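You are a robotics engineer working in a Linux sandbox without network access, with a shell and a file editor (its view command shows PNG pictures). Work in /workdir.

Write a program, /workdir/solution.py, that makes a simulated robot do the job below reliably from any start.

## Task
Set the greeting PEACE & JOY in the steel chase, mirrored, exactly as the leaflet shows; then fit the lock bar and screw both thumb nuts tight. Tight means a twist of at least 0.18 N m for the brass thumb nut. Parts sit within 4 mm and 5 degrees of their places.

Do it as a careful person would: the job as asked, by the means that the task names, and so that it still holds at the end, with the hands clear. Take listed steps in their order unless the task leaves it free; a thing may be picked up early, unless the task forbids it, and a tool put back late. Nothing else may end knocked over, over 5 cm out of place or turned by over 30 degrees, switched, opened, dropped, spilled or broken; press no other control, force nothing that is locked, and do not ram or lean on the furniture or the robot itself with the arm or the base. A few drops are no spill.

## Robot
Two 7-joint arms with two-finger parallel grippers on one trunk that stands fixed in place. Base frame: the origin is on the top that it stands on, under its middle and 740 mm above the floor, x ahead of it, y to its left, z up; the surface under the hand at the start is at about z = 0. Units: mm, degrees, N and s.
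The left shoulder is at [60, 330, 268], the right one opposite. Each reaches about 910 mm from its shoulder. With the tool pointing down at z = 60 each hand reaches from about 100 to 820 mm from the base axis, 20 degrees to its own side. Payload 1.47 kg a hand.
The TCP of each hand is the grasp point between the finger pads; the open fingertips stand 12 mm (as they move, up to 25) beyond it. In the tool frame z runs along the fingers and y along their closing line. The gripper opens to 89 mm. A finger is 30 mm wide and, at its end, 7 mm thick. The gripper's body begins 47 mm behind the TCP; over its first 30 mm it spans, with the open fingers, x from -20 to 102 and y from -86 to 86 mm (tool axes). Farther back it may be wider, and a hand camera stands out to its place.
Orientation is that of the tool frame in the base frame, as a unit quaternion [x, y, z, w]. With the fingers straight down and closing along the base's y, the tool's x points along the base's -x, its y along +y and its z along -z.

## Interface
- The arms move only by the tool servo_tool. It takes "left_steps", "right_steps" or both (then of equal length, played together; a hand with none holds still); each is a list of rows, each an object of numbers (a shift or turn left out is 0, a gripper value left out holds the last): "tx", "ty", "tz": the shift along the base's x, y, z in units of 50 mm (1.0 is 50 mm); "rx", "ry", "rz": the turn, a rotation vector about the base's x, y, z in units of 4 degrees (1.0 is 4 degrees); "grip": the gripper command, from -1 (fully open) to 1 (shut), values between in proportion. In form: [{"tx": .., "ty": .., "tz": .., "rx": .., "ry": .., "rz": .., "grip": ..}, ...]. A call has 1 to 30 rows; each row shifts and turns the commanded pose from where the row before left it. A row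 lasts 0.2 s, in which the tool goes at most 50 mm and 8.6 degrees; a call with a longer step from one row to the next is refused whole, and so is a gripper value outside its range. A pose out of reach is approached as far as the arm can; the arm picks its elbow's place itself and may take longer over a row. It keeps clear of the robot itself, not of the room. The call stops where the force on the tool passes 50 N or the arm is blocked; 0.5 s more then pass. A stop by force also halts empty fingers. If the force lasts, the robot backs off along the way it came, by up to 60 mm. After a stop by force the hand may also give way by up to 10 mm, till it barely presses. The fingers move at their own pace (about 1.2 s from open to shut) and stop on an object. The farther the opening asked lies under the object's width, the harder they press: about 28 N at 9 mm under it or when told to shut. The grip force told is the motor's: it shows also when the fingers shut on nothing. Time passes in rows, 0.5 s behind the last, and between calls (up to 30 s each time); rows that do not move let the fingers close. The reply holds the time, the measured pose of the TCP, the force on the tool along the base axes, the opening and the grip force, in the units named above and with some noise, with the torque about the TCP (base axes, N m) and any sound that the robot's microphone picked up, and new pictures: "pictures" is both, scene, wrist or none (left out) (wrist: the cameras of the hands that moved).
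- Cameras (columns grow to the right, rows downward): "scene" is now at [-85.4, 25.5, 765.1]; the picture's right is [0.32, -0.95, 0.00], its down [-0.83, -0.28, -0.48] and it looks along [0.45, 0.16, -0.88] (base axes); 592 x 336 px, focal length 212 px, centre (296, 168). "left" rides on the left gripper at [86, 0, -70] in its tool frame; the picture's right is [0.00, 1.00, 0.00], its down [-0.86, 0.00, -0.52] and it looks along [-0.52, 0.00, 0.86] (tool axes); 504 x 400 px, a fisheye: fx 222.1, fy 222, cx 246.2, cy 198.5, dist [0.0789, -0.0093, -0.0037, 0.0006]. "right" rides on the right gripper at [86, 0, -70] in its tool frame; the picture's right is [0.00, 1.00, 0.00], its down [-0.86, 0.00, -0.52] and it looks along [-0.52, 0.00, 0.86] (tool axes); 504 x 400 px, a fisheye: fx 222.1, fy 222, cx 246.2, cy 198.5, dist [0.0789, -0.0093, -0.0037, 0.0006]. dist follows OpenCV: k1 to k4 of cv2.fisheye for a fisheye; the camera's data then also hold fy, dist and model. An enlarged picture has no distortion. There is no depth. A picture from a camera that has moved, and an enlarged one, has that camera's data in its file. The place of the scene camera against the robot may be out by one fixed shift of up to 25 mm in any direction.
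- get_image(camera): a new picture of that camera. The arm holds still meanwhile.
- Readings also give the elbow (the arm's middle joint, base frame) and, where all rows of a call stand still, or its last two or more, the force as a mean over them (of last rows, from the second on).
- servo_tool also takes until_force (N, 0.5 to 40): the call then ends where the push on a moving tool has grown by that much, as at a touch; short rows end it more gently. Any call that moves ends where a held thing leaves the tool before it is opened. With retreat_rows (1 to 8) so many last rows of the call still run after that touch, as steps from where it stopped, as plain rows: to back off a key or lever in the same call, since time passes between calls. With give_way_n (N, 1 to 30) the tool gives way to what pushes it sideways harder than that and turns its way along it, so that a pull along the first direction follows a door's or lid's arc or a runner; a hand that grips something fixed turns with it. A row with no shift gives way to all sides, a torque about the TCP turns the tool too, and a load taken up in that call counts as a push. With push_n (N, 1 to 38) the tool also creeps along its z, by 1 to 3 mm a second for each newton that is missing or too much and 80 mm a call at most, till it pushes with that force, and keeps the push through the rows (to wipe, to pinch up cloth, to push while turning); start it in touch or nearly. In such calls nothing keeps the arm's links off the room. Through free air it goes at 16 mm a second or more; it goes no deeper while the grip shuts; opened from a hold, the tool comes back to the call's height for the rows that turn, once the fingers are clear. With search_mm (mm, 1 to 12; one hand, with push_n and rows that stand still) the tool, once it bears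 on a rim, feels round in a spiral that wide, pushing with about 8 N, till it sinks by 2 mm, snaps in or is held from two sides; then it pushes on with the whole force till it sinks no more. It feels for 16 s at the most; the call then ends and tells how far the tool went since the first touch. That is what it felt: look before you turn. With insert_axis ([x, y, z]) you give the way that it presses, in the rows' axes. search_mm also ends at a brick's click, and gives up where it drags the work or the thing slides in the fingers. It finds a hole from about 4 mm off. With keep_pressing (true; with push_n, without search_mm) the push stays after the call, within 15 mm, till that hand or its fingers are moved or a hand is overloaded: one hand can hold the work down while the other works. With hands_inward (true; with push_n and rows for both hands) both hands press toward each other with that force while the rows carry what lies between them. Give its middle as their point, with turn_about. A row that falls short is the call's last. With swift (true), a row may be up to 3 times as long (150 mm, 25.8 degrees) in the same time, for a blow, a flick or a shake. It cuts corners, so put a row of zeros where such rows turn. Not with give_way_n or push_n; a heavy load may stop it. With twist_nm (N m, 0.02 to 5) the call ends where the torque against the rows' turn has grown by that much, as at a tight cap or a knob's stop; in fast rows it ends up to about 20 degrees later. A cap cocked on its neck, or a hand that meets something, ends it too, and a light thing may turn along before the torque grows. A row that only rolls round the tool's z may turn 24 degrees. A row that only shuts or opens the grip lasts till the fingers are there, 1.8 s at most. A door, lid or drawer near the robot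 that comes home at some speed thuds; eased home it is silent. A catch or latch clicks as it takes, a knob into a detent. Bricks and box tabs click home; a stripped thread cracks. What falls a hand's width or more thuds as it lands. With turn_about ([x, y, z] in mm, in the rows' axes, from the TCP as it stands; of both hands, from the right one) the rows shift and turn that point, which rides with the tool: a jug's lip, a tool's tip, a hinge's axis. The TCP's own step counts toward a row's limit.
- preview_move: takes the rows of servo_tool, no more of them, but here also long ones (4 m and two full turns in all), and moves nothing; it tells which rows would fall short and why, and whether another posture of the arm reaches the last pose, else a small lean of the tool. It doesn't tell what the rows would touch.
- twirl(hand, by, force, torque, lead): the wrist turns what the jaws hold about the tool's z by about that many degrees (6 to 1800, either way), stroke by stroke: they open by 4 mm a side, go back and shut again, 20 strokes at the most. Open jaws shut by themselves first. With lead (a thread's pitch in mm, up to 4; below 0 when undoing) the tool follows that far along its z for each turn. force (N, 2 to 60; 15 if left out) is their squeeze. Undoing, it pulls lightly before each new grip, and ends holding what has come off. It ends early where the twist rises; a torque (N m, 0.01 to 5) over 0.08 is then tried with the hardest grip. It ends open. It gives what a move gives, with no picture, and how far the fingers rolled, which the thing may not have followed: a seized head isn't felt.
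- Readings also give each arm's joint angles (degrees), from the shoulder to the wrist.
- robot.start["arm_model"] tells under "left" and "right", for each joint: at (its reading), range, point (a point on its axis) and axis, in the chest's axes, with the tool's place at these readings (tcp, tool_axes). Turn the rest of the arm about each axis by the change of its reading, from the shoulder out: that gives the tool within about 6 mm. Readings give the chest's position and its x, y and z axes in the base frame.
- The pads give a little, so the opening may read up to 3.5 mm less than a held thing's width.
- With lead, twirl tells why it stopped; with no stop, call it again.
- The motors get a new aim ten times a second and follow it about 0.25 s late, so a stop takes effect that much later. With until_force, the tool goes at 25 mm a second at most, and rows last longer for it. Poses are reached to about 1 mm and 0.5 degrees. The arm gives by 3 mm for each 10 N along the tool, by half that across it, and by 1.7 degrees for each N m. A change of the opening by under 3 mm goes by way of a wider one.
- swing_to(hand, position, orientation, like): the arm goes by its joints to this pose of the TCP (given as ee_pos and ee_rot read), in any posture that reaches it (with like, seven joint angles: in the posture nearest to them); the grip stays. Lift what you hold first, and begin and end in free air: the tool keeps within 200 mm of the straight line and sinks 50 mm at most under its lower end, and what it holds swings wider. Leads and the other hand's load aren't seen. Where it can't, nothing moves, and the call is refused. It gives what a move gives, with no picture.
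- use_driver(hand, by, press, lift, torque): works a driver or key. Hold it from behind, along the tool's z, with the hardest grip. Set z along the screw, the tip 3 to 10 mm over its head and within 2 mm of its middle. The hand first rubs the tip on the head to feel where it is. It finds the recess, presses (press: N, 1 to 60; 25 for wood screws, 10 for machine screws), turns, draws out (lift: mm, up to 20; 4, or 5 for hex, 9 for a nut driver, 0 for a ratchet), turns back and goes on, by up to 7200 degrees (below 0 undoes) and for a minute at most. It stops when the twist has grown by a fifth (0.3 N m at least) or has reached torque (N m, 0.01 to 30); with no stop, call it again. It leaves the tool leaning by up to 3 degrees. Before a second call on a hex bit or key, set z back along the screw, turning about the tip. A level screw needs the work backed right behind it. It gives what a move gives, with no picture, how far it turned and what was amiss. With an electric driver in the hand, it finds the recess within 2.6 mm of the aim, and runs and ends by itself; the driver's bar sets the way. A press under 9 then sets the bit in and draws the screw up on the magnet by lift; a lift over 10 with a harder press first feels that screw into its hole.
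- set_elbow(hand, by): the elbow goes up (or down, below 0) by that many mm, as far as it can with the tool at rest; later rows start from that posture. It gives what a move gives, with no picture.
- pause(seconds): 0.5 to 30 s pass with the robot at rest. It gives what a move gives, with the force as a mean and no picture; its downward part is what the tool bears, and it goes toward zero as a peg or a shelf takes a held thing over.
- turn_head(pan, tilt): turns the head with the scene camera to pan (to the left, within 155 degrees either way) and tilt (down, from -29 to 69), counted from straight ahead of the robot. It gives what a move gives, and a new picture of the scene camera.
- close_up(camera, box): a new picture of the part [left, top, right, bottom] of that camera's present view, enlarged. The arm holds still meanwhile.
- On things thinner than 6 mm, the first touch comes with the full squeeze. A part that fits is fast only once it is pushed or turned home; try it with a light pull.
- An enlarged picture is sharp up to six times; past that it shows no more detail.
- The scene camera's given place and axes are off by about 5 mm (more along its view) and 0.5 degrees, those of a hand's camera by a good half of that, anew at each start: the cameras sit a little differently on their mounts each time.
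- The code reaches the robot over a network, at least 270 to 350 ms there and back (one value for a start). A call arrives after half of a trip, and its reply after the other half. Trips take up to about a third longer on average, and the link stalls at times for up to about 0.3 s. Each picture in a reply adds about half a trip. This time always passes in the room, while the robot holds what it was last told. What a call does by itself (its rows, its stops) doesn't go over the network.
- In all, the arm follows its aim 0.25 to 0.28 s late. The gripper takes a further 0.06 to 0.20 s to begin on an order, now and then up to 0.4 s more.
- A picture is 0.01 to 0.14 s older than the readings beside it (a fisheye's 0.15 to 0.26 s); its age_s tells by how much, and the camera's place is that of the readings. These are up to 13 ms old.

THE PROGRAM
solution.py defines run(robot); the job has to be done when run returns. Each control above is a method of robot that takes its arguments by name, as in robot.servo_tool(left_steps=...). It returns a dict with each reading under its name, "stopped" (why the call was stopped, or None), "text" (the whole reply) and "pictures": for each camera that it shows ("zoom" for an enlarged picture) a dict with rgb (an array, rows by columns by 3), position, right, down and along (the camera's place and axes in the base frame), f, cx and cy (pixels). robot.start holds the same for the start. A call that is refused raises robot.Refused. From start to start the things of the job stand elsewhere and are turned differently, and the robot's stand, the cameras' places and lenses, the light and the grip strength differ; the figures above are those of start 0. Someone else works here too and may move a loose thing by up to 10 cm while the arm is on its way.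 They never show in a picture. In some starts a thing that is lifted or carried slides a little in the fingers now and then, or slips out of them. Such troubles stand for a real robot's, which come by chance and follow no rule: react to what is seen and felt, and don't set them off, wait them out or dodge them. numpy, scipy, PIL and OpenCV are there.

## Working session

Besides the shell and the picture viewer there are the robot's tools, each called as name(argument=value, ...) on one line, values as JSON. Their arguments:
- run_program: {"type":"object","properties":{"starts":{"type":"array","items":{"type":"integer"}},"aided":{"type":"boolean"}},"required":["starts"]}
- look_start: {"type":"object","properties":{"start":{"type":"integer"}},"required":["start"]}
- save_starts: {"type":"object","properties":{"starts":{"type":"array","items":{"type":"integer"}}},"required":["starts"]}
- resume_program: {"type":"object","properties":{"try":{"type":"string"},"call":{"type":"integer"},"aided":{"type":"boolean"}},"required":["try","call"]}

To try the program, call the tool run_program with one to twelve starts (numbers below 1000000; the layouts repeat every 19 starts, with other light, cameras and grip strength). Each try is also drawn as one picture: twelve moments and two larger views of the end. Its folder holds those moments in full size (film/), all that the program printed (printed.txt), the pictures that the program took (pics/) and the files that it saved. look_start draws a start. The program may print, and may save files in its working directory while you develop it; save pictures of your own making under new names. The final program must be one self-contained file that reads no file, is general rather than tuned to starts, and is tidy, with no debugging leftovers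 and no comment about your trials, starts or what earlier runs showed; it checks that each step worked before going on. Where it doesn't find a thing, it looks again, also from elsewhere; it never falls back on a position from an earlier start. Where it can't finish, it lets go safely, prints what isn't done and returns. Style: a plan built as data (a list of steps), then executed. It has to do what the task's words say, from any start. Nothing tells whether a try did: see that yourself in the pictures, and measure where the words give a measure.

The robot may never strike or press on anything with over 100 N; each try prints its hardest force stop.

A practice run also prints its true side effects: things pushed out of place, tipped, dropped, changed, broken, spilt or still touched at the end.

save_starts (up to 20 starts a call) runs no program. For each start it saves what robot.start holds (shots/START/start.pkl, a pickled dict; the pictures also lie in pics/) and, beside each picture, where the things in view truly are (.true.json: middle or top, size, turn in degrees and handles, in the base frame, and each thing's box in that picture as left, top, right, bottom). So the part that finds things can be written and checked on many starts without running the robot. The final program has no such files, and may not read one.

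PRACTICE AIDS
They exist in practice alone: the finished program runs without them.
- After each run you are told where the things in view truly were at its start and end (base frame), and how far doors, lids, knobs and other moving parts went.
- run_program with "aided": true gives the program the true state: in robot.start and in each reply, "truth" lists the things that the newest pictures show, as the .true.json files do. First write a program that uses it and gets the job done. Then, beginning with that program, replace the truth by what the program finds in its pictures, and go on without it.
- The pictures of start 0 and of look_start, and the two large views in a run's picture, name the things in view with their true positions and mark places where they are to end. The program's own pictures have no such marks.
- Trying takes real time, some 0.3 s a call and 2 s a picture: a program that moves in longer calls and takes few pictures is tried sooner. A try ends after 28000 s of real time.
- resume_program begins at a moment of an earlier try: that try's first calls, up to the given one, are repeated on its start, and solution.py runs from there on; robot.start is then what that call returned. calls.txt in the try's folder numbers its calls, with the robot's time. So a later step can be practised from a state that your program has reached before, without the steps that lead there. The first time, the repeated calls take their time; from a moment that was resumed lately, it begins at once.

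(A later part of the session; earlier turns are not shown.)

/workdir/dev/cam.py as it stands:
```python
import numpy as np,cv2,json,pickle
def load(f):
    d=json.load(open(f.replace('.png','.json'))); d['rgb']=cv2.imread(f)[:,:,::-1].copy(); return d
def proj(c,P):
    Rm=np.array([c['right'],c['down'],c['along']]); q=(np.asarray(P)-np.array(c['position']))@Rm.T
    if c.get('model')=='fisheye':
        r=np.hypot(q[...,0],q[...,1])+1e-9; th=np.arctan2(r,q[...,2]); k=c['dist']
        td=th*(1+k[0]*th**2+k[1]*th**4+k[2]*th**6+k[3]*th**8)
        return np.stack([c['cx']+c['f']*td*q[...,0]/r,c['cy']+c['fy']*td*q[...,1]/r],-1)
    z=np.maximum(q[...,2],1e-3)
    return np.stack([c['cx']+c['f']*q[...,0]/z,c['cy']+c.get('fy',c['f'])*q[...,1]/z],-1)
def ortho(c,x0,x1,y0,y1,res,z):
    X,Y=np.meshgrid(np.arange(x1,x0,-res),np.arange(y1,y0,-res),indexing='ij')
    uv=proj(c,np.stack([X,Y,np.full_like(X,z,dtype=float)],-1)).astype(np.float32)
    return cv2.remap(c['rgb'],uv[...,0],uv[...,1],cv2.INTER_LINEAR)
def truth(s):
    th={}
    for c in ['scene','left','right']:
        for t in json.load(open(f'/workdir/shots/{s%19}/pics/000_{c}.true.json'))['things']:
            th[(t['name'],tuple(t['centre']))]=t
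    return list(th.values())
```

```bash
cd /workdir && cat dev/src/60_bench.py
```

```text
# ---------------------------------------------------------------------------------------------
# The bench: what lies where, and how the hands get about on it
# ---------------------------------------------------------------------------------------------

TABLE = ((20, -200), (620, 720))
CARRY = 43.0
TABLE_TOP = Box(frame(), (-2000, -2000, -500), (2000, 2000, 0))

# Places from which the hands look over the table, as x, y, yaw and pitch; one list for each round.
STATION_Z = 230.0
STATIONS = (
    {"right": ((410, 160, 0, -8), (410, -20, 0, -8), (300, 20, -90, 0), (190, -10, -179, 0),
               (170, 150, -179, -8)),
     "left": ((410, 350, -5, -8), (410, 500, 0, -8), (330, 330, -90, 0), (300, 490, -90, 15),
              (280, 320, -180, 0), (180, 520, -180, -8))},
    {"right": ((380, 90, -90, 0), (380, -60, -120, 0), (220, -50, -90, 0), (200, 90, 100, 0),
               (330, 170, 130, 0)),
     "left": ((420, 280, -40, -8), (420, 450, -30, -8), (380, 520, 90, -8), (210, 510, 90, -8),
              (290, 420, -150, -8))},
)
RESTS = {"left": frame(300, 495, 230, -145) @ DOWN, "right": frame(300, -270, 270, -165) @ DOWN}


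class Bench:
    def __init__(self, robot):
        self.robot = robot
        readings = dict(robot.start)
        self.hands = [Hand(robot, side, readings) for side in ("right", "left")]
        self.chase = self.leaflet = None
        self.loose = []           # parts not yet fitted
        self.lost = []            # parts as they were last known, before they fell or were moved
        self.lines = [[], []]     # blocks in the chase
        self.bar = None           # once on the studs
        self.nuts = {}            # by the y of their studs
        self.checked = set()      # what has been found in order
        self.failed_grasps = deque(maxlen=3)
        self.span = (-130.0, 625.0)   # the kit's share of the bench, along y

    # What lies where

    def furniture(self):
        """Boxes for the unknown ground on both sides of the kit and for the leaflet's easel."""
        boxes = [Box(frame(), (-500, self.span[1], -10), (1000, 2000, 1000)),
                 Box(frame(), (-500, -2000, -10), (1000, self.span[0], 140))]
        if self.leaflet is not None:
            half = LEAFLET_WIDTH / 2 + 8
            sheet = self.leaflet @ frame(pitch=-LEAFLET_SLOPE)
            boxes.append(Box(sheet, (-100, -half, -130), (LEAFLET_LENGTH, half, 3)))
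        return boxes

    def places(self):
        """The fitted parts, each with its final place in the chase."""
        places = {block: frame(home_x(line, index), LINE_Y[line], BED_Z)
                  for line, blocks in enumerate(self.lines) for index, block in enumerate(blocks)}
        if self.bar:
            places[self.bar] = frame(STUD_X, 0, BED_Z)
        return places | {nut: frame(STUD_X, y, BAR_TOP) for y, nut in self.nuts.items()}

    def stud_places(self, kind):
        """Where in the chase a part may have come to hang on free studs."""
        if kind == "nut":
            return [frame(STUD_X, y, THREAD_Z) for y in STUD_Y if y not in self.nuts]
        return [frame(STUD_X, 0, z) for z in (BED_Z, BAR_TOP) if kind == "bar"]

    def fitted(self):
        return list(self.places())

    def missing(self):
        kit = Counter([*LINES[0], *LINES[1], "bar", "nut", "nut"])
        return list((kit - Counter(part.kind for part in self.loose + self.fitted())).elements())

    def things(self, *but):
        """Boxes for the chase and the parts."""
        parts = [self.chase, *self.fitted(), *self.loose]
        return [box for part in parts if part and part not in but for box in part.boxes()]

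    def obstacles(self, *but):
        return [*self.furniture(), *(hand.post for hand in self.hands), *self.things(*but)]

    def in_chase(self, part):
        return inverse(self.chase.pose) @ part.pose

    def put_chase(self, pose):
        """Enter a new pose of the chase, and with it of all that is fitted in it."""
        for part in self.fitted():
            part.pose = pose @ self.in_chase(part)
        self.chase = Part("chase", pose)

    def sits(self, part, place):
        """Whether a part is well within the tolerance of a place in the chase."""
        error = inverse(place) @ self.in_chase(part)
        turn = wrapped(yaw_of(error), part.shape.period) if part.shape.period else 0
        return (apart(error, frame()) < 3.0 and abs(error[2, 3]) < 4.5
                and abs(turn) < 3.5 and lean_of(error) < 5)

    def enter(self, part):
        """Record a part that has been seen: as fitted if it sits where it is due, else as loose."""
        x, y, z = self.in_chase(part)[:3, 3]
        line = int(y < 0)
        blocks, index = self.lines[line], len(self.lines[line])
        if LINES[line][index:index + 1] == (part.kind,):
            short = max(x - home_x(line, index), 0)
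            if self.sits(part, frame(home_x(line, index) + short, LINE_Y[line], BED_Z)):
                for earlier, block in enumerate(blocks):
                    pushed = min(self.in_chase(block)[0, 3], home_x(line, earlier) + short)
                    block.pose = self.chase.pose @ frame(pushed, LINE_Y[line], BED_Z)
                if short < leeway(line, index) + 3:
                    blocks.append(part)
        elif part.kind == "bar":
            if self.sits(part, frame(STUD_X, 0, np.clip(z, BED_Z, BAR_TOP + 2))):
                self.bar, part.pose = part, self.chase.pose @ frame(STUD_X, 0, BED_Z)
        elif part.kind == "nut" and self.bar:
            if self.sits(part, frame(STUD_X, STUD_Y[line], np.clip(z, BAR_TOP, THREAD_Z))):
                self.nuts[STUD_Y[line]] = part
        if part.stands_on_table:
            part.pose = frame(*part.middle[:2], 0, yaw_of(part.pose))
        elif part.kind == "nut" and 45 < lean_of(part.pose) < 135:   # it is round: take y as level
            part.pose = frame(*part.pose[:3, 3], heading(part.pose[:, 2]), lean_of(part.pose))
        if part not in self.fitted():
            self.loose.append(part)

    def lose(self, part):
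        """Record that a part is not where it was; in a line, nor are those behind it trusted."""
        gone = [part]
        for blocks in self.lines:
            if part in blocks:
                gone, blocks[:] = blocks[blocks.index(part):], blocks[:blocks.index(part)]
        self.loose = [other for other in self.loose if other is not part]
        self.bar = None if self.bar is part else self.bar
        self.nuts = {y: nut for y, nut in self.nuts.items() if nut is not part}
        self.lost += gone

    # Getting about

    def strain(self, hand, pose):
        """How near a pose is to the limits of an arm's reach; above 1 it is out of reach."""
        other = min(arm.wrist_radius(pose) for arm in self.hands if arm is not hand)
        spin = abs(hand.polar(pose)[3])
        return max(hand.cramp(pose), hand.wrist_radius(pose) / 690, 190 / other, spin / 168)

    def routes(self, hand, start, end):
        """Polar corners of clear ways between two poses, the plainest first."""
        boxes = self.obstacles()
        room = min(clearance([start, end], hand.opening, boxes, hand.load) - 0.5, 2.0)
        most_cramp = max(hand.cramp(start), hand.cramp(end), 0.955) + 0.015
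        first, last = hand.polar(start), hand.polar(end)
        leans = (1, 0) if abs(np.r_[first[4:], last[4:]]).max() > 10 else (1,)
        detours = product((0, 40, 130), (None, 380, 290, 230), leans, range(3))
        for rise, radius, lean, turn in detours:
            out, back = (corner * (1, 1, 1, 1, lean, lean) for corner in (first, last))
            if radius:
                out[0] = back[0] = radius
            if rise:
                out[2] = back[2] = max(first[2], last[2]) + rise - 39
            turned = ([], [np.r_[out[:3], back[3:]]], [np.r_[back[:3], out[3:]]])[turn]
            corners = [first, out, *turned, back, last]
            poses = [start, *hand.arc(corners)]
            if (max(map(hand.cramp, poses)) < most_cramp
                    and clearance(poses, hand.opening, [TABLE_TOP, *boxes], hand.load) > room):
                yield corners

    def go(self, hand, end):
        """Take a hand to a pose by a clear way within its reach; False if there is none."""
        for corners in islice(self.routes(hand, hand.pose, end), 10):
            if hand.reaches([*hand.arc(corners, 0.3), end]):
                poses = np.array(hand.arc(corners) or [end])
                for stretch in np.array_split(poses, np.ceil(len(poses) / 8)):
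                    hand.move(*stretch)
                    if hand.elbow_swing() > 70:
                        hand.raise_elbow()
                return True
        return False

    def travel(self, hand, end):
        if not self.go(hand, end):
            raise Setback(f"the {hand.side} hand has no clear way to where it is needed")

    def is_resting(self, hand):
        return np.linalg.norm(hand.pose[:3, 3] - RESTS[hand.side][:3, 3]) < 15

    def make_way(self, hand=None):
        """Send all hands but this one to their rests."""
        for other in self.hands:
            if other is not hand and not self.is_resting(other):
                other.draw_back()
                self.travel(other, RESTS[other.side])

    def viewpoints(self, point, height):
        """Bring a hand to where its camera looks down on a point, each time from another side."""
        boxes, used = self.obstacles(), []
        options = [(hand, frame(*point[:2], height + back, yaw) @ frame(-back) @ DOWN, back)
                   for hand, yaw, back in product(self.hands, range(0, 360, 20), (0, 50, 100))]
        options = [(hand, pose, back) for hand, pose, back in options
                   if self.strain(hand, pose) < 0.93
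                   and clearance([pose], LOOKING_OPENING, boxes) > 0]

        def trouble(option):
            hand, pose, back = option
            spin = abs(hand.polar(pose) - hand.polar(hand.pose))[3]
            return 3 * back + spin + 350 * self.is_resting(hand)

        while options:
            options.sort(key=trouble)
            hand, pose, _ = options.pop(0)
            if all(np.linalg.norm(turn_between(pose, other)) > 75 for other in used):
                self.make_way(hand)
                hand.draw_back()
                hand.grip(LOOKING_OPENING)
                if self.go(hand, pose):
                    used.append(pose)
                    yield hand

    # Finding things

    def tour(self, stations):
        """Pictures of the table from each station, and of each hand's fingers."""
        table, fingers = {}, {}
        for hand in self.hands:
            self.make_way(hand)
            hand.grip(LOOKING_OPENING)
            table[hand] = []
            for x, y, yaw, pitch in stations[hand.side]:
                self.travel(hand, frame(x, y, STATION_Z, yaw, pitch) @ DOWN)
                table[hand].append(hand.look(WIDE_BOX))
                if self.chase is None and hand not in fingers:
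                    hand.mount[:] = 0
                    view = hand.look(FINGER_BOX)
                    if calibrate(view):
                        fingers[hand] = view
        return table, fingers

    def survey(self, stations):
        """Look the whole table over and enter the chase and the parts that stand on the table."""
        table, fingers = self.tour(stations)
        views = sum(table.values(), [])
        chase = next(find_by_outline(views, "chase", TABLE, 0.5), None)
        if chase is None:
            return views
        for hand, view in fingers.items():
            calibrate(view, table[hand], chase.pose)
        self.put_chase(fit(views, chase.shape, chase.pose)[0])
        self.checked.add("chase")
        leaflet = find_leaflet(views, ((380, -250), (640, 700)))
        self.leaflet = self.leaflet if leaflet is None else leaflet
        for part in self.take_stock(views, TABLE, AGREED):
            self.lose(part)
        return views

    def take_stock(self, views, area, least):
        """Enter the parts that stand in an area; returns the known ones that fail to show."""
        unseen = [part for part in self.loose
                  if any(view.shows(part.corners(), view.fingers).all() for view in views)
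                  and not self.sees(views, part, least=least)]
        for part in find_parts(views, area, self.things(*unseen)):
            if self.sees(views, part, least=least):
                for moved in [other for other in unseen if other.kind == part.kind][:1]:
                    unseen.remove(moved)
                    self.lose(moved)
                self.recognise(part)
        return unseen

    def recognise(self, part):
        """Enter a part that has turned up; of its like poses it takes the one that it had."""
        known = [lost for lost in self.lost if lost.kind == part.kind]
        if known:
            self.lost.remove(known[0])
        beside_chase = self.chase.pose @ frame(yaw=90 if part.kind == "bar" else 0)
        part.align_with(known[0].pose if known else beside_chase)
        self.enter(part)
        right, left = (50, 75) if known else (80, 130)   # the kit was laid out with room round it
        y = part.middle[1]
        self.span = min(self.span[0], y - right), max(self.span[1], y + left)

    def seek(self, lost):
        """Look for a part round where it was last: at whatever shows there, then at that place."""
        points = []
        for hand in islice(self.viewpoints(lost.middle, STATION_Z), 1):
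            wide, area = [hand.look(WIDE_BOX)], around(lost.middle, 170)
            standing = find_parts(wide, area, self.things())
            points = [part.middle for part in standing if part.kind == lost.kind]
            points += find_warm_spots(wide, area, self.obstacles())
        return any(self.inspect(lost, np.r_[point[:2], 15]) for point in (*points, lost.middle))

    def inspect(self, lost, point):
        """Look at a point from three sides; True if the lost part lies there, in whatever way."""
        wanted = self.missing().count(lost.kind)
        views = [hand.look_at(point, 115) for hand in islice(self.viewpoints(point, 135), 3)]
        if not views:
            return False
        self.take_stock(views, around(point, 100), CONVINCING)
        if self.missing().count(lost.kind) < wanted:
            return True
        guesses = [lost]
        guesses += [Part(lost.kind, self.chase.pose @ at) for at in self.stud_places(lost.kind)]
        seen = (guess.pose for guess in guesses if self.sees(views, guess, FREE, CONVINCING))
        pose = next(seen, None)
        if pose is None and len(views) > 1:
            near = [box for box in self.things() if box.distance(point) < 150]
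            pose = find_fallen(views, lost.kind, point, near)
        if pose is not None:
            self.recognise(Part(lost.kind, pose))
        return pose is not None

    def forme(self):
        """The shape of the chase together with the glyphs that stand in it."""
        edges = [self.chase.shape.edges]
        for block in (*self.lines[0], *self.lines[1]):
            edges.append(block.shape.edges[block.shape.edges[:, 2] >= BLOCK_HEIGHT])
            edges[-1][:, :3] += self.in_chase(block)[:3, 3]
        return replace(self.chase.shape, edges=np.vstack(edges))

    def track_chase(self, view, hiders=()):
        """Correct the chase's pose; False if it is not where it was."""
        hiders = [*hiders, *(box.at(frame(z=-1)) for box in self.things(self.chase))]
        shapes = [self.forme()]
        if "lines" not in self.checked:
            shapes += [self.chase.shape, SHADED_CHASE]
        fits = (fit([view], shape, self.chase.pose, hiders=hiders) for shape in shapes)
        pose, agreement = max(fits, key=lambda found: found[1])
        if agreement > AGREED:
            self.put_chase(pose)
        return agreement > AGREED or (agreement > 0.33 and apart(pose, self.chase.pose) < 1.5)

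    def sees(self, views, part, freedoms=LEVEL, least=AGREED):
        """Whether a part is about where it is known to be; if so its pose is corrected."""
        pose, agreement = fit(views, part.shape, part.pose, freedoms, hiders=self.things(part))
        if agreement > least:
            part.pose = pose
        return agreement > least
```

```bash
cd /workdir && cat dev/src/70_handling.py dev/src/80_job.py
```

```text
# ---------------------------------------------------------------------------------------------
# Handling: choosing a hand and a grip, picking up and putting down
# ---------------------------------------------------------------------------------------------

STEEPEST_LEAN = 63.0


@dataclass(eq=False)
class Grip:
    pose: np.ndarray   # of the tool in the part's frame
    width: float
    play: float = 9.0
    margin: float = 1.5   # the least room round the fingers as they reach for the part
    awkwardness: float = 0.0

    @property
    def opening(self):
        return self.width + self.play


def fitting_grips(kind):
    """Grips with which a part can be put into the chase.

    The fingers stay above the rails and behind the face with which a block meets its neighbour.
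    They point straight down; for a chase too near the arm for that, they lean toward its open end.
    """
    if kind == "bar":
        width, back, tips, yaws = BAR_SIZE[0], 0.0, 4.5, (90, 270)
    elif kind == "nut":
        width, back, tips, yaws = NUT_SIZE[0], 0.0, 14.5, range(0, 360, 30)
    else:
        width, back, tips, yaws = BLOCK_LENGTH, 18 - WIDTHS[kind] / 2, 11.0, (0, 180)
    ends = [(frame(back, 0, tips), 0.0)]
    if kind in WIDTHS:
        ends.append((frame(8, 0, tips - 0.5, pitch=22) @ frame(-15), 1.0))
    return [Grip(end @ frame(0, 0, fingertip(width), yaw) @ DOWN, width, awkwardness=awkwardness)
            for (end, awkwardness), yaw in product(ends, yaws)]


def pad_areas(shape, fingertips):
    """How many square millimetres of a pad lie on a shape, for each pose of the fingertips."""
    patches = list(product(np.arange(-12, 13, 3), [0], np.arange(-2.75, -11, -1.5)))
    points = np.array([transform(pose, patches) for pose in fingertips])
    return 4.5 * (shape.solids[0].distance(points) < 0).sum(axis=1)


def fetching_grips(part, stance, boxes=()):
    """For each lean of the hand, its best grip to take a part as it lies into a stance."""
    shape, grips = part.shape, []
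    boxes = [TABLE_TOP, *(box for box in boxes if box.distance(part.middle) < 140)]
    backs = (0, 4, -4) + ((8, -8, 12, -12, 16, -16) if shape.period else (7.5, -7.5, 10.5, -10.5))
    offsets = np.array(list(product(backs, [0], np.arange(6, -6.1, -1.5))))
    pinches = np.array([frame(*offset) for offset in offsets])
    weakness = abs(offsets[:, 0]) / 15 + (offsets[:, 2] - 6) ** 2 / 100
    for square, pitch in product(SQUARE_TURNS, (0, 15, -15, 30, -30, 45)):
        turn, across = square @ frame(pitch=pitch), abs(square[:3, 1]).round()
        width = across @ shape.size
        leans = [lean_of(pose @ turn @ DOWN) for pose in (part.pose, stance)]
        if width > 60 or max(leans) > STEEPEST_LEAN:
            continue
        centre = np.where(across, shape.middle, shape.core)
        tools = frame(*centre) @ turn @ pinches @ frame(z=-fingertip(width))
        shut = np.minimum(clearances(stance @ tools, width, [TABLE_TOP]),
                          clearances(part.pose @ tools, width, boxes))
        shut[pad_areas(shape, frame(*centre) @ turn @ pinches) < 20] = -np.inf
        for play in (9.0, 5.0) if shut.max() > 0.3 else ():
            room = np.min([shut, *(clearances(backed(part.pose @ tools, by), width + play, boxes)
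                                   for by in (0, 15))], axis=0)
            costs = np.where(room > 0.3, weakness + np.maximum(2.5 - room, 0) / 2, np.inf)
            if costs.min() < np.inf:
                awkwardness = sum(leans) / 40 + costs.min() + (9 - play) / 4
                grips.append(Grip(tools[costs.argmin()], width, play, 0.0, awkwardness))
                break
    return grips


def effort(bench, hand, part, grip, poses, margin=-0.1):
    """How hard it is for a hand to come down to a part's poses; infinite if it cannot."""
    tools = [pose @ grip.pose for pose in poses]
    worst = max(bench.strain(hand, tool) for tool in tools)
    if worst > 1:
        return np.inf
    approach = [tools[0], backed(tools[0], 26), *hand.way_back(tools[0]), hand.hover(tools[0])]
    room = clearance(approach, grip.opening, bench.obstacles(part))
    return worst + max(4 - room, 0) / 10 if room > margin else np.inf


def has_failed(bench, grasp):
    """Whether the fingers were lately sent to the same places in vain."""
    differences = (inverse(failed) @ grasp for failed in bench.failed_grasps)
    return any(np.linalg.norm(change[:3, 3]) < 3 and abs(change.diagonal()).min() > 0.98
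               for change in differences)


def choose(bench, parts, grips, ways):
    """One of the parts, a hand, a grip and the first way (poses for the part) they can manage."""
    holds = [(effort(bench, hand, part, grip, [part.pose], grip.margin) + grip.awkwardness,
              part, hand, grip)
             for part, hand, grip in product(parts, bench.hands, grips)
             if not has_failed(bench, part.pose @ grip.pose)]
    for cost, part, hand, grip in sorted(holds, key=lambda hold: hold[0]):
        if cost == np.inf:
            break
        grasp = part.pose @ grip.pose
        lifted = hand.raised(grasp, CARRY)
        within_reach = (way for way in ways if effort(bench, hand, part, grip, way) < np.inf)
        for way in islice(within_reach, 12):
            bench.make_way(hand)
            there = next(bench.routes(hand, hand.pose, hand.hover(grasp)), None)
            picking = there and [*hand.arc(there, 0.2), backed(grasp, 26), grasp, lifted]
            if not (picking and hand.reaches(picking)):
                break
            tools = [pose @ grip.pose for pose in way]
            onward = next(bench.routes(hand, lifted, shifted(tools[0], (0, 0, CARRY))), None)
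            placing = onward and [*hand.arc(onward, 0.2), *tools, *hand.way_back(tools[-1])]
            if placing and hand.reaches(picking + placing):
                return part, hand, grip, way
    return None


def confirm(bench, hand, part, freedoms=LEVEL):
    """Make sure that a part is where it is thought to be, and measure its pose."""
    if not bench.sees([hand.look_at(part.middle, 40 + max(part.shape.size) / 2)], part, freedoms):
        bench.lose(part)
        raise Setback(f"the {part.kind} is not where it should be")


def reach_for(bench, hand, part, grip):
    """Bring the open fingers round a part. The grasp counts as failed till the part is lifted."""
    bench.failed_grasps.append(part.pose @ grip.pose)
    bench.travel(hand, hand.hover(part.pose @ grip.pose))
    hand.grip(grip.opening)
    confirm(bench, hand, part)
    grasp = part.pose @ grip.pose
    hand.move(backed(grasp, 26), stride=25)
    hand.settle(backed(grasp, 24), within=0.8)
    touched = hand.feel(grasp, stride=4)
    if touched and transform(inverse(grasp), hand.pose[:3, 3])[2] < -2:
        bench.lose(part)
        raise Setback(f"the fingers met something beside the {part.kind}")
    confirm(bench, hand, part)


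def pick(bench, hand, part, grip):
    reach_for(bench, hand, part, grip)
    hand.grip(0)
    if abs(hand.opening - grip.width + 1) > 3.5:
        hand.grip(max(grip.opening, hand.opening + 6))
        bench.lose(part)
        raise Setback(f"the {part.kind} is not squarely between the fingers")
    bench.loose.remove(part)
    hand.load, hand.load_width = Part(part.kind, inverse(hand.pose) @ part.pose), hand.opening
    lifted = hand.raised(hand.pose, CARRY)
    if not part.stands_on_table and hand.feel(shifted(hand.pose, (0, 0, 25)), force=10, stride=3):
        bench.lose(release(hand))
        raise Setback(f"the {part.kind} is caught on something")
    bench.failed_grasps.clear()
    hand.move(lifted, stride=15)


def release(hand):
    """Let go of the load; returns the part as it was held."""
    part, hand.load = Part(hand.load.kind, hand.pose @ hand.load.pose), None
    hand.grip(hand.load_width + 9)
    return part


def leave(bench, hand, rest, freedoms=LEVEL):
    """Let go of the load at or over a resting pose, draw back, and record where it has stayed."""
    part = release(hand)
    part.pose = shifted(rest, (*(part.pose - rest)[:2, 3], 0))
    hand.draw_back()
    confirm(bench, hand, part, freedoms)
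    bench.enter(part)
    return part


def put_down(bench, hand, poses):
    """Stand the load on the table in the first pose to which there is a way; returns the part."""
    for pose in poses:
        if bench.go(hand, shifted(pose, (0, 0, CARRY)) @ inverse(hand.load.pose)):
            hand.move(shifted(pose, (0, 0, 20)) @ inverse(hand.load.pose), stride=10)
            if not hand.feel(shifted(pose, (0, 0, 5)) @ inverse(hand.load.pose), stride=2.5):
                hand.feel(shifted(pose, (0, 0, -1)) @ inverse(hand.load.pose), stride=1)
            return leave(bench, hand, pose)
    raise Setback(f"there is no clear way to put the {hand.load.kind} down")


def stances(part):
    """The poses in which a part can be left on the table at the origin, upright first.

    A nut taken from standing on its head is let go a little higher, to leave the fingers room.
    """
    poses = [face @ frame(*-part.shape.middle) for face in FACES_DOWN]
    poses = [frame(z=-Part(part.kind, pose).corners()[:, 2].min()) @ pose for pose in poses]
    if part.kind == "nut":
        poses[2:5] = [frame(z=11) @ poses[1]]
    return poses


def free_poses(bench, part, stance):
    """Poses for a part in a stance on the table with room round it, the handiest first."""
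    xs, ys = np.arange(140, 460, 15.0), np.arange(bench.span[0] + 80, bench.span[1] - 115, 15.0)
    points = np.array(list(product(xs, ys, [5.0])))
    room = np.min([box.distance(points) for box in bench.obstacles(part)], axis=0)
    room -= np.hypot(*part.shape.size[:2]) / 2
    order = np.argsort(np.linalg.norm(points - part.middle, axis=1) - 15 * np.minimum(room, 25))
    yaw, spots = turn_between(stance, part.pose)[2], []
    for point in points[order][room[order] > 8]:
        if all(np.linalg.norm(point - spot) > 35 for spot in spots):
            spots.append(point)
    return [frame(x, y, 0, yaw + turn) @ stance
            for x, y, _ in spots for turn in (0, 60, -60, 120, -120, 180)]


def move_aside(bench, part, stance, next_holds):
    """Stand a part in a free place where it can be taken with one of the next holds (hand, grip).

    Returns the part in its new place, or None if neither hand can do that.
    """
    def suits(pose):
        return any(effort(bench, hand, part, grip, [pose]) < 0.92 for hand, grip in next_holds)

    grips = [grip for grip in fetching_grips(part, stance, bench.obstacles(part))
             if any(bench.strain(hand, part.pose @ grip.pose) <= 1 for hand in bench.hands)]
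    poses = islice(filter(suits, free_poses(bench, part, stance)), 90)
    choice = grips and choose(bench, [part], grips, [[pose] for pose in poses])
    if not choice:
        return None
    _, hand, grip, (pose,) = choice
    pick(bench, hand, part, grip)
    return put_down(bench, hand, [pose])


def bring(bench, kind, ways_in_chase):
    """Take up a part and hold it over the chase; returns the hand and the way it can go on."""
    grips = fitting_grips(kind)
    ways = [[bench.chase.pose @ pose for pose in way] for way in ways_in_chase]
    for moves_left in (2, 1, 0):
        parts = [part for part in bench.loose if part.kind == kind]
        choice = choose(bench, parts, grips, ways)
        if choice:
            break
        holds = [(hand, grip) for hand, grip in product(bench.hands, grips)
                 if any(effort(bench, hand, None, grip, way) < np.inf for way in ways)]
        if not (moves_left and any(move_aside(bench, part, frame(), holds) for part in parts)):
            raise Setback(f"neither hand can bring the {kind} to its place")
    part, hand, grip, way = choice
    way = [inverse(bench.chase.pose) @ pose for pose in way]
    pick(bench, hand, part, grip)
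    above = bench.chase.pose @ shifted(way[0], (0, 0, CARRY - way[0][2, 3]))
    bench.travel(hand, above @ grip.pose)
    view = hand.look_at(above[:3, 3], 85)
    held, agreement = fit_held(view, hand.load)
    if agreement < AGREED:
        raise Setback(f"the {kind} has shifted in the fingers")
    hand.load.pose = held
    if not bench.track_chase(view, Part(kind, view.tool @ held).boxes()):
        bench.checked.discard("chase")
        raise Setback("the chase is not where it was")
    tools = [bench.chase.pose @ pose @ inverse(held) for pose in way]
    too_low = max((way[0] @ grip.pose)[2, 3] - tools[0][2, 3], 0)
    tools = [shifted(tool, (0, 0, too_low)) for tool in tools]
    room = clearance(tools[:1], grip.width, bench.obstacles())
    if lean_of(held @ grip.pose) > 6 or too_low > 4.5 or room < -1.5:
        raise Setback(f"the {kind} has slid too far in the fingers")
    return hand, tools


def empty_hand(bench, hand):
    """Put down what a hand still holds, or record that it has lost it."""
    if hand.opening < hand.load_width - 5:
        return bench.lose(release(hand))
    part = Part(hand.load.kind, hand.pose @ hand.load.pose)
    hand.move(shifted(hand.pose, (0, 0, max(CARRY - part.corners()[:, 2].min(), 0))), stride=10)
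    grip = Grip(inverse(hand.load.pose), hand.opening)
    stance = max(stances(part), key=lambda pose: pose[2, :3] @ part.pose[2, :3])
    poses = (pose for pose in free_poses(bench, part, stance)
             if effort(bench, hand, part, grip, [pose]) < 0.95)
    put_down(bench, hand, islice(poses, 8))


# ---------------------------------------------------------------------------------------------
# The job
# ---------------------------------------------------------------------------------------------

NUT_TORQUE, THREAD_PITCH = 0.3, 1.0
MOST_ATTEMPTS = 10   # at one step, while the job gets no further


def empty_hands(bench):
    for hand in bench.hands:
        if hand.load:
            empty_hand(bench, hand)
        hand.draw_back()


def find_things(bench):
    """Look for lost parts where they were last; failing that, look the whole table over."""
    def all_found():
        return "chase" in bench.checked and not bench.missing()

    for part in list(bench.lost) if "chase" in bench.checked else ():
        if part.kind in bench.missing():
            bench.seek(part)
    for stations in STATIONS:
        if not all_found():
            views = bench.survey(stations)
    if "chase" in bench.checked and bench.missing():
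        for spot in find_warm_spots(views, TABLE, bench.obstacles()):
            for kind in set(bench.missing()):
                bench.inspect(Part(kind, frame(*spot)), spot)
    if not all_found():
        missing = bench.missing() if "chase" in bench.checked else ["chase"]
        raise Setback("not found: " + ", ".join(missing))
    bench.lost = []


def fallen_parts(bench):
    return [part for part in bench.loose if not part.stands_on_table]


def stand_up_fallen(bench):
    """Stand a fallen part upright, or put it where it can be turned up; then look anew."""
    for part in sorted(fallen_parts(bench), key=lambda part: -part.middle[2]):
        for stance in stances(part):
            grips = [grip for goal in stances(part) if lean_of(goal) < lean_of(stance) - 45
                     for grip in fetching_grips(Part(part.kind, stance), goal)]
            grips = grips if lean_of(stance) > 45 else fitting_grips(part.kind)
            holds = list(product(bench.hands, grips))
            moved = move_aside(bench, part, stance, holds)
            if moved:
                return bench.lose(moved)
    for part in fallen_parts(bench):
        bench.lose(part)
    raise Setback("neither hand can get at it")


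def insert(hand, seat, rim):
    """Lower the hand to a seat that lies rim below a narrow mouth; True if it gets there.

    Where it bears on the rim, it feels round for the mouth.
    """
    def to_go():
        return hand.pose[2, 3] - seat[2, 3]

    def lower(force):
        hand.feel(shifted(hand.pose, (0, 0, -to_go())), force, stride=1.2)

    above = shifted(seat, (0, 0, rim + 3))
    hand.move(above, stride=10)
    hand.settle(above, within=0.35)
    if hand.feel(seat, stride=1.2) and to_go() > 1:
        lower(force=8)
    for width in (3, 5):
        if to_go() > 2.5:
            hand.servo([{}] * 3, push_n=6, search_mm=width, insert_axis=[0, 0, -1])
            hand.check_load()
            hand.move(shifted(hand.pose, (0, 0, 2)), stride=2)
            lower(force=3)
    return to_go() <= 2.5


def put_in(bench, kind, ways, rim):
    """Bring a part and lower it into the chase; returns the hand and the last pose of its way."""
    hand, tools = bring(bench, kind, ways)
    if not insert(hand, tools[0], rim):
        raise Setback(f"the {kind} does not go in")
    return hand, tools[-1]


def leave_in_chase(bench, hand, height, freedoms=UPRIGHT):
    part = leave(bench, hand, bench.chase.pose @ frame(z=height), freedoms)
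    if part in bench.loose:
        bench.lose(part)
        raise Setback(f"the {part.kind} does not sit in its place")


def set_block(bench, line, index):
    """Lower a block into its channel behind the others and slide them all toward the wall.

    Where the hand cannot reach that far it only makes room for the next block, which pushes on.
    """
    kind, blocks = LINES[line][index], bench.lines[line]
    home, spare = home_x(line, index), leeway(line, index)
    short = bench.in_chase(blocks[-1])[0, 3] - home_x(line, index - 1) if blocks else 0
    ways = [[frame(home + x, LINE_Y[line], BED_Z + 0.5) for x in (max(stop, short) + 3.5, stop)]
            for stop in np.linspace(0, spare, int(np.ceil(spare / 15)) + 1)]
    hand, stop = put_in(bench, kind, ways, RAIL_Z - BED_Z - 0.5)
    along = bench.chase.pose[:3, 0]
    for force in (5, 6, 7, 7):
        to_go = (hand.pose[:3, 3] - stop[:3, 3]) @ along
        if to_go > 0.7 or force == 5:
            hand.feel(shifted(hand.pose, -(to_go + 0.7) * along), force, give_way_n=1.5)
    leave_in_chase(bench, hand, BED_Z, LEVEL)


def fit_bar(bench):
    """Thread the bar on the studs as far as the fingers can follow it beside the type."""
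    hand, _ = put_in(bench, "bar", [[frame(STUD_X, 0, STUD_Z - 7.5)]], 7.5)
    leave_in_chase(bench, hand, BED_Z)


def hand_for(bench, part, grips):
    """A hand and a grip with which to work on a fitted part."""
    choice = choose(bench, [part], grips, [[part.pose]])
    if not choice:
        bench.failed_grasps.clear()
        raise Setback(f"neither hand can get at the {part.kind}")
    return choice[1:3]


def press_bar(bench):
    """Work the bar down the studs with the shut fingers, and feel that it lies on the bed."""
    bar, tips = bench.bar, BAR_SIZE[2] + fingertip(0)
    pokes = [Grip(frame(5, 0, tips, yaw) @ DOWN, 0, 0) for yaw in (90, 270)]
    hand, grip = hand_for(bench, bar, pokes)
    home = bar.pose @ grip.pose
    bench.travel(hand, backed(home, 60))
    hand.grip(0)
    if not insert(hand, home, BAR_SIZE[2] + 3):
        bar.pose = shifted(bar.pose, (0, 0, hand.pose[2, 3] - home[2, 3]))
        bench.bar, bench.loose = None, [*bench.loose, bar]
        raise Setback("the bar sticks on the studs")
    if not hand.feel(backed(home, -6), force=5, stride=1.2):
        bench.lose(bar)
        raise Setback("the bar is not under the fingers")
    hand.draw_back()
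    bench.checked.add(bar)


def start_nut(bench, stud_y):
    ways = [[frame(STUD_X, stud_y, THREAD_Z, yaw)] for yaw in range(0, 360, 90)]
    hand, _ = put_in(bench, "nut", ways, STUD_Z - THREAD_Z)
    hand.servo([{}] * 3, push_n=5)
    leave_in_chase(bench, hand, THREAD_Z)


def tighten_nut(bench, stud_y):
    """Turn a nut down onto the bar till it takes the torque, centring on it anew for each bout."""
    nut = bench.nuts[stud_y]
    hand, grip = hand_for(bench, nut, fitting_grips("nut"))
    reach_for(bench, hand, nut, grip)
    for _ in range(6):
        height = np.clip(nut.pose[2, 3], BAR_TOP + 2, THREAD_Z) + grip.pose[2, 3]
        hand.settle(frame(*nut.pose[:2, 3], height, yaw_of(hand.pose @ DOWN)) @ DOWN, within=0.6)
        reply = hand.call(bench.robot.twirl, hand=hand.side, by=1800, torque=NUT_TORQUE,
                          lead=THREAD_PITCH)
        nut.pose[2, 3] = np.clip(nut.pose[2, 3] - 2, BAR_TOP, THREAD_Z - 2)   # about one bout down
        confirm(bench, hand, nut, UPRIGHT)
        if "torque asked for" in (reply["stopped"] or "") and nut.pose[2, 3] < BAR_TOP + 2:
            hand.draw_back()
            return bench.checked.add(nut)
    raise Setback("the nut does not get tight on the bar")


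def proof(bench, name):
    """Check that every fitted part sits in its place, from other sides too if there is doubt."""
    doubtful = bench.places()
    for hand in islice(bench.viewpoints(bench.chase.middle, STATION_Z - 20), 3):
        view = hand.look_at(bench.chase.middle, 150)
        if not bench.track_chase(view):
            bench.checked.discard("chase")
            raise Setback("the chase is not where it was")
        for part, place in list(doubtful.items()):
            part.pose = bench.chase.pose @ place
            if bench.sees([view], part) and bench.sits(part, place):
                del doubtful[part]
        if not doubtful:
            return bench.checked.add(name)
    for part in doubtful:
        if part not in bench.lost:
            bench.lose(part)
    raise Setback("out of place: " + ", ".join(part.kind for part in doubtful))


@dataclass(frozen=True)
class Step:
    title: str
    action: Callable     # works on the step, or raises Setback
    is_done: Callable


def build_plan():
    """The steps in their order. The first three come due again whenever something goes wrong."""
    def checked(what):
        return lambda bench: what in bench.checked

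    def block_step(line, index):
        return Step(f"set {LINES[line][index]} as block {index + 1} of line {line + 1}",
                    lambda bench: set_block(bench, line, index),
                    lambda bench: len(bench.lines[line]) > index)

    def nut_steps(name, y):
        return [Step(f"put the {name} thumb nut on its stud", lambda bench: start_nut(bench, y),
                     lambda bench: y in bench.nuts),
                Step(f"screw the {name} thumb nut tight", lambda bench: tighten_nut(bench, y),
                     lambda bench: bench.nuts.get(y) in bench.checked)]

    return [
        Step("have the hands empty and up", empty_hands,
             lambda bench: not any(hand.load or hand.is_low for hand in bench.hands)),
        Step("find the chase and all parts", find_things,
             lambda bench: "chase" in bench.checked and not bench.missing()),
        Step("stand up what has fallen", stand_up_fallen, lambda bench: not fallen_parts(bench)),
        *(block_step(line, index) for line in (0, 1) for index in range(len(LINES[line]))),
        Step("check both lines", lambda bench: proof(bench, "lines"), checked("lines")),
        Step("put the lock bar on the studs", fit_bar, lambda bench: bench.bar is not None),
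        Step("press the lock bar down", press_bar, lambda bench: bench.bar in bench.checked),
        *nut_steps("upper", STUD_Y[0]),
        *nut_steps("lower", STUD_Y[1]),
        Step("check the locked forme", lambda bench: proof(bench, "forme"), checked("forme")),
        Step("take the hands clear", Bench.make_way,
             lambda bench: all(map(bench.is_resting, bench.hands))),
    ]


def carry_out(bench, step):
    try:
        step.action(bench)
    except (Setback, bench.robot.Refused) as setback:
        print(f"{step.title}: {setback}")


def let_go(bench):
    """Lower any load till it rests on something, open the fingers and take the hands clear."""
    for hand in bench.hands:
        if hand.load:
            hand.load = None
            hand.feel(shifted(hand.pose, (0, 0, -hand.pose[2, 3])), stride=4)
            hand.grip(hand.opening + 9)
    bench.make_way()


def run(robot):
    bench, plan, attempts = Bench(robot), build_plan(), Counter()
    while max(attempts.values(), default=0) < MOST_ATTEMPTS:
        step = next((step for step in plan if not step.is_done(bench)), None)
        if step is None:
            print("Done: the greeting is set and locked.")
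            return
        attempts[step, len(bench.fitted())] += 1
        carry_out(bench, step)
    carry_out(bench, plan[0])
    carry_out(bench, Step("let go", let_go, None))
    print("Not done:", "; ".join(step.title for step in plan if not step.is_done(bench)))
```

```bash
cd /workdir && tail -40 runs/030_start114/calls.txt | cut -c1-260; cat dev/debug.py; cat dev/mock.py | head -120
```

```text
333 453.3 s servo_tool
334 454.7 s servo_tool
335 455.1 s preview_move
336 456.6 s servo_tool
337 456.9 s close_up
338 458.8 s preview_move
339 461.7 s servo_tool
340 463.8 s servo_tool
341 466.6 s servo_tool
342 468.1 s set_elbow
343 468.4 s preview_move
344 468.9 s preview_move
345 469.3 s preview_move
346 470.8 s preview_move
347 471.2 s preview_move
348 471.6 s preview_move
349 473.2 s preview_move
350 473.6 s preview_move
351 474.0 s preview_move
352 475.6 s preview_move
353 476.1 s preview_move
354 476.6 s preview_move
355 478.3 s preview_move
356 478.7 s preview_move
357 479.2 s preview_move
358 480.9 s preview_move
359 481.3 s preview_move
360 481.7 s preview_move
361 483.2 s preview_move
362 483.7 s preview_move
363 484.1 s preview_move
364 485.7 s preview_move
365 486.2 s preview_move
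366 486.6 s preview_move
367 488.2 s preview_move
368 488.6 s preview_move
369 489.0 s preview_move
370 490.7 s preview_move
371 491.1 s preview_move
372 491.5 s preview_move


# ==== development logging ====
import pickle as _pk, builtins as _bi, time as _tm, traceback as _tb
np.set_printoptions(suppress=True, linewidth=200, precision=1)
_S = {'f': None, 'views': [], 'n': 0, 'bench': None, 't0': _tm.time()}
import warnings as _w; _w.simplefilter('ignore', UserWarning)
def _log(*a):
    if _S['f']: _bi.print(*a, file=_S['f'], flush=True)
def _p(T, tool=False):
    e = Rotation.from_matrix((T @ DOWN if tool else T)[:3, :3]).as_euler('ZYX', degrees=True)
    return '(%.1f %.1f %.1f|%.1f %.1f %.1f)' % (*T[:3, 3], *e)
def print(*a):
    if not _S.get('quiet') or 'one:' in a[0]: _bi.print('#%d' % _S['n'], *[str(x)[:130] for x in a])
    _log('PRINT', *a)
class _Rob:
    def __init__(s, r): s.r = r; s.start = r.start; s.Refused = r.Refused
    def __getattr__(s, name):
        def f(**k):
            if _S['n'] > _S.get('cap', 1600) or _tm.time() - _S['t0'] > _S.get('secs', 2700): raise SystemExit('capped')
            try: rep = getattr(s.r, name)(**k)
            except s.Refused as e:
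                _S['n'] += 1; _log('#%d' % _S['n'], name, 'REFUSED', e); raise
            _S['n'] += 1
            h = k.get('hand') or k.get('camera') or ('left' if 'left_steps' in k else 'right')
            extra = [l for l in rep['text'].split('\n') if not l.startswith(('left_', 'right_', 'time', 'chest', 'head pan', 'stops so far', 'left joints', 'right joints'))]
            opts = {a: (len(b) if a.endswith('steps') else b) for a, b in k.items() if a not in ('box', 'hand', 'camera')}
            if name == 'close_up':
                _S['truth'] = rep.get('truth'); return rep
            if name == 'preview_move':
                if 'fall short' in rep['text']: _log('#%d' % _S['n'], '  preview', opts, ' '.join(extra)[:260])
                return rep
            if h + '_ee_pos' in rep:
                T = frame(*rep[h + '_ee_pos']); T[:3, :3] = Rotation.from_quat(rep[h + '_ee_rot']).as_matrix()
                b = _S['bench']; hd = [x for x in b.hands if x.side == h][0]
                rel = 'load ' + _p(inverse(b.chase.pose) @ T @ hd.load.pose) if hd.load else ''
                who = [fr.name for fr in _tb.extract_stack()[:-1] if fr.name not in ('call', 'servo', 'w')][-2:]
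                _log('#%d' % _S['n'], 't%.0f' % rep['time'], h[0].upper(), '.'.join(who), list(opts.values()), _p(T, True), rel, 'w', rep[h + '_gripper_width'], 'F', rep[h + '_ft_force'],
                     'J3 %.0f' % rep[h + '_joint angles'][2], 'EY %.0f' % rep[h + '_elbow'][1], 'STOP ' + str(rep['stopped']).split('; the commanded')[0].replace('the force on the tool changed by as much as was asked','touch') if rep['stopped'] else '', ' | '.join(e for e in extra if str(rep['stopped']) not in e))
            return rep
        return f
_look = Hand.look
def _look2(self, box):
    v = _look(self, box); v.n = _S['n']
    _S['views'].append(dict(n=v.n, truth=_S.get('truth'), side=self.side, tool=v.tool, opening=v.opening, f=v.focal, c=v.centre, mount=v.mount, load=self.load and (self.load.kind, self.load.pose.copy()),
        chase=_S['bench'].chase and _S['bench'].chase.pose, fitted=[(p.kind, p.pose) for p in _S['bench'].fitted()], loose=[(p.kind, p.pose) for p in _S['bench'].loose],
        jpg=cv2.imencode('.jpg', v.rgb.astype(np.uint8), [cv2.IMWRITE_JPEG_QUALITY, 97, cv2.IMWRITE_JPEG_SAMPLING_FACTOR, cv2.IMWRITE_JPEG_SAMPLING_FACTOR_444])[1]))
    return v
Hand.look = _look2
_fit = fit
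def fit(views, shape, pose, *a, **k):
    r = _fit(views, shape, pose, *a, **k)
    who = _tb.extract_stack()[-2].name
    if _S['f'] and views and not who.startswith(('find_', '<', 'best_fit', 'resting')):
        _log('   v%d' % views[0].n, who, [n for n, s in SHAPES.items() if s is shape], _p(r[0]), 'd', _p(inverse(pose) @ r[0]), 'a %.2f' % r[1],
             'in chase ' + _p(inverse(_S['bench'].chase.pose) @ r[0]) if _S['bench'].chase and r[0][2, 3] > 5 else '')
    return r
_fit_held = fit_held
def fit_held(view, load):
    r = _fit_held(view, load)
    _log('   v%d' % view.n, 'fit_held', load.kind, 'd', _p(inverse(load.pose) @ r[0]), 'a %.2f' % r[1])
    return r
_find_fallen = find_fallen
def find_fallen(views, kind, point, boxes):
    r = _find_fallen(views, kind, point, boxes)
    _S['views'][-1]['fallen'] = dict(ns=[v.n for v in views], kind=kind, point=point, boxes=[(b.pose, b.low, b.high) for b in boxes], result=r)
    _log('   FALLEN', [v.n for v in views], kind, point, r is not None and (_p(r), 'lean %.0f' % lean_of(r), 'in chase', _p(inverse(_S['bench'].chase.pose) @ r)))
    return r
_carry_out = carry_out
def carry_out(bench, step):
    _S['bench'] = bench; _log('==', step.title, 'cpu %.0f' % _tm.process_time())
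    return _carry_out(bench, step)
_run = run
def run(robot):
    _S['f'] = open('out.txt', 'w')
    try: _run(_Rob(robot))
    except SystemExit: _bi.print('capped')
    finally: _pk.dump(_S['views'], open('views.pkl', 'wb'))
from vw import *
import cam, time
class R:
    class Refused(Exception): pass
    def __init__(s,n): s.start=pickle.load(open(f'/workdir/shots/{n}/start.pkl','rb'))
    def preview_move(s,**k): return dict(text='ok')
def bench_at(run,n=None):
    d=[d for d in allv(run) if n is None or d['n']<=n][-1]
    b=Bench(R(int(run.split('start')[1])%19)); b.chase=Part('chase',d['chase'])
    for h in b.hands:
        T=RESTS[h.side]; h.readings[h.side+'_ee_pos']=T[:3,3]; h.readings[h.side+'_ee_rot']=Rotation.from_matrix(T[:3,:3]).as_quat(); h.readings[h.side+'_gripper_width']=45
    for k,p in d['fitted']+d['loose']: b.recognise(Part(k,p))
    return b
class Got(Exception): pass
def _pick(bench,hand,part,grip): raise Got(hand,part,grip)
sol.pick=_pick
```

```bash
cd /workdir; for f in dev/x[1-7].py; do echo "## $f"; head -30 $f; done; ls runs | tr '\n' ' '
```

```text
## dev/x1.py

def build_plan():
    return [Step("find", Bench.survey), Step("bar", fit_bar), Step("n1", screw_nut, (40,)), Step("n2", screw_nut, (-40,))]
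## dev/x2.py

# inject drops while carrying
_S['quiet'] = True
_rng = np.random.default_rng()
_bring, _pick, _servo = bring, pick, Hand.servo
_D = dict(due=None, last=None)
def bring(bench, kind, ways):
    key = (kind, len(bench.fitted()))
    _D['arm'] = _D['last'] != key; _D['last'] = key
    try: return _bring(bench, kind, ways)
    finally: _D['arm'] = False; _D['due'] = None
def pick(bench, hand, part, grip):
    _pick(bench, hand, part, grip)
    if _D.get('arm'): _D['due'] = True; _D['arm'] = False
def _servo2(self, rows, **k):
    if _D['due'] and self.load and not k and (len(rows) < 6 or _rng.random() < 0.75):
        _D['due'] = None
        cut = int(len(rows) * _rng.random() ** 0.6)
        g = float(1 - 2 * (self.load_width + 3) / FULL_OPENING)
        rows = [dict(r) for r in rows[:cut + 1]]
        rows[max(0, cut - _rng.integers(4))]['grip'] = g
        _servo(self, rows + [{}, {}])
        _log('INJECTED DROP', self.load.kind)
        self.readings[f"{self.side}_gripper_width"] = 0.0
        return 'the held thing left the tool'
    return _servo(self, rows, **k)
Hand.servo = _servo2
## dev/x3.py
import re
def run(robot):
    bench=Bench(robot); hand=bench.hands[1]
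    def test(hand,g):
        way=next(bench.routes(hand,hand.pose,backed(g,HOVER)),None)
        if not way: return 'noway'
        t=robot.preview_move(**{hand.side+'_steps':hand.rows([*hand.arc(way,.2),g,shifted(g,(0,0,CARRY))],np.inf,np.inf)})['text']
        if 'fall short' not in t: return 'ok'
        m=re.search(r'fall short: row ([\d, ]+) \(row \d+: (.*?); short by ([\d.]+)',t)
        return '%s%d:%s'%(m[2].split()[-1][:4],m[1].count(',')+1,m[3][:-2]) if m else '?'
    part=Part('Y',frame(129,400,0,-98))
    for g in fetching_grips(part,frame()):
        T=part.pose@g.pose
        for h in bench.hands:
            if bench.strain(h,T)<1.1: _bi.print(h.side,_p(T,True),'strain %.2f spin %.0f'%(bench.strain(h,T),h.polar(T)[3]),test(h,T))
    for r in (90,110):
      for lean in (-30,45,60):
        out=[]
        for off in (-50,-35,-15,15,35,50):
            T=frame(*hand.base,16,45)@frame(r,0,0,off)@(frame(pitch=lean) if lean>0 else frame(yaw=180,pitch=lean))@DOWN@frame(z=-24)
            out.append(test(hand,T))
        _bi.print(r,lean,out)
## dev/x4.py
import re
def _run(robot):
    bench=Bench(robot); _S['bench']=bench; right,left=bench.hands
    bench.make_way()
    for h in bench.hands: h.grip(45)
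    def probe(hand,y,z,yaw):
        a,b=frame(330,y,z,yaw)@DOWN,frame(100,y,z,yaw)@DOWN
        poses=[*hand.arc([hand.polar(hand.pose),hand.polar(a)],.2),b]
        t=robot.preview_move(**{hand.side+'_steps':hand.rows(poses,np.inf,np.inf)})['text']
        m=re.search(r'fall short: row ([\d, ]+) \(row \d+: (.*?); short by ([\d.]+)',t)
        if not m: return 'ok'
        return '%s%d'%(m[2].split()[-1][:1],100+float(m[3]))+('*' if ',' in m[1] else '')
    for yaw in (-100,80):
      for z in (45,110): _bi.print('L',yaw,z,*[probe(left,y,z,yaw) for y in (160,190,220,250,280,310)])
    for bearing,r,z0 in ((35,291,230),(20,291,230),(10,450,300),(50,260,230),(65,230,230),(80,220,230),(35,400,230)):
        bench.travel(left,left.posed(np.array([r,bearing,z0,0,0,0.])))
        left.raise_elbow()
        _bi.print(bearing,r,np.round(left.readings['left_joint angles'][:3]),' | '.join(' '.join(probe(right,y,z,-100) for y in (160,190,220,250,280,310)) for z in (45,110)))
## dev/x5.py
def _run(robot):
    run,n=('020_start22',567) if robot.start['time']<765 else ('020_start29',573)
    robot.start = dict(_pk.load(open('/workdir/shots/14/start.pkl','rb')), **{k:v for k,v in robot.start.items() if k!='pictures'})
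    bench=Bench(robot); _S['bench']=bench
    d=[d for d in _pk.load(open(f'/workdir/runs/{run}/views.pkl','rb')) if d['n']==n][0]
    bench.chase=Part('chase',d['chase'])
    for k,p in d['fitted']+d['loose']: bench.recognise(Part(k,p))
    bench.bar=Part('bar',bench.chase.pose@frame(STUD_X,0,BED_Z))
    carry_out(bench,Step('press',press_bar,None))
    _bi.print(bench.bar in bench.checked)
## dev/x6.py
_fg=fitting_grips
def fitting_grips(kind):
    g=_fg(kind)
    for x in g: x.awkwardness*=-1
    return g
## dev/x7.py

# practice only: let go of some parts while carrying them
_S['quiet'] = True
_S['cap'] = 1500; _S['secs'] = 4000
_rng = np.random.default_rng()
_bring, _pick, _servo = bring, pick, Hand.servo
_D = dict(due=None, last=None)
def bring(bench, kind, ways):
    key = (kind, len(bench.fitted()))
    _D['arm'] = _D['last'] != key and _rng.random() < (1.0 if kind == 'nut' else 0.0); _D['last'] = key
    try: return _bring(bench, kind, ways)
    finally: _D['arm'] = False; _D['due'] = None
def pick(bench, hand, part, grip):
    _pick(bench, hand, part, grip)
    if _D.get('arm'): _D['due'] = True; _D['arm'] = False
def _servo2(self, rows, **k):
    if _D['due'] and self.load and not k and (len(rows) < 6 or _rng.random() < 0.75):
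        _D['due'] = None
        cut = int(len(rows) * _rng.random() ** 0.6)
        g = float(1 - 2 * (self.load_width + 3) / FULL_OPENING)
        rows = [dict(r) for r in rows[:cut + 1]]
        rows[max(0, cut - _rng.integers(4))]['grip'] = g
        _servo(self, rows + [{}, {}])
        _log('INJECTED DROP', self.load.kind)
        self.readings[f"{self.side}_gripper_width"] = 0.0
        return 'the held thing left the tool'
    return _servo(self, rows, **k)
Hand.servo = _servo2
# practice only: once, lose sight of a nut after a bout
_confirm = confirm
002_start0 003_start0 004_start0 005_start0 006_start0 006_start1 006_start2 006_start3 006_start4 006_start5 006_start6 006_start7 006_start8 006_start9 007_start1 008_start1 009_start1 010_start0 010_start1 010_start4 010_start5 011_start2 011_start3 011_start6 011_start7 011_start8 011_start9 012_start10 012_start11 012_start12 013_start13 013_start14 013_start16 013_start9 014_start15 014_start16 014_start17 014_start18 014_start9 015_start17 016_start0 016_start13 016_start14 016_start17 016_start18 016_start4 017_start17 018_start0 018_start17 019_start14 020_start19 020_start20 020_start21 020_start22 020_start24 020_start25 020_start26 020_start27 020_start29 020_start30 020_start31 020_start36 021_start5 022_start22 023_start22 024_start48 024_start50 024_start51 025_start60 025_start61 025_start62 025_start63 025_start64 025_start65 025_start66 025_start67 026_start67 027_start60 027_start63 027_start67 027_start68 027_start69 027_start70 027_start71 027_start72 028_start63 028_start69 028_start70 028_start73 028_start74 028_start75 029_start100 029_start101 029_start102 029_start103 029_start104 029_start105 029_start106 029_start107 029_start108 029_start109 029_start110 029_start111 030_start112 030_start113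 030_start114 030_start115 030_start116 030_start117 030_start118 
```

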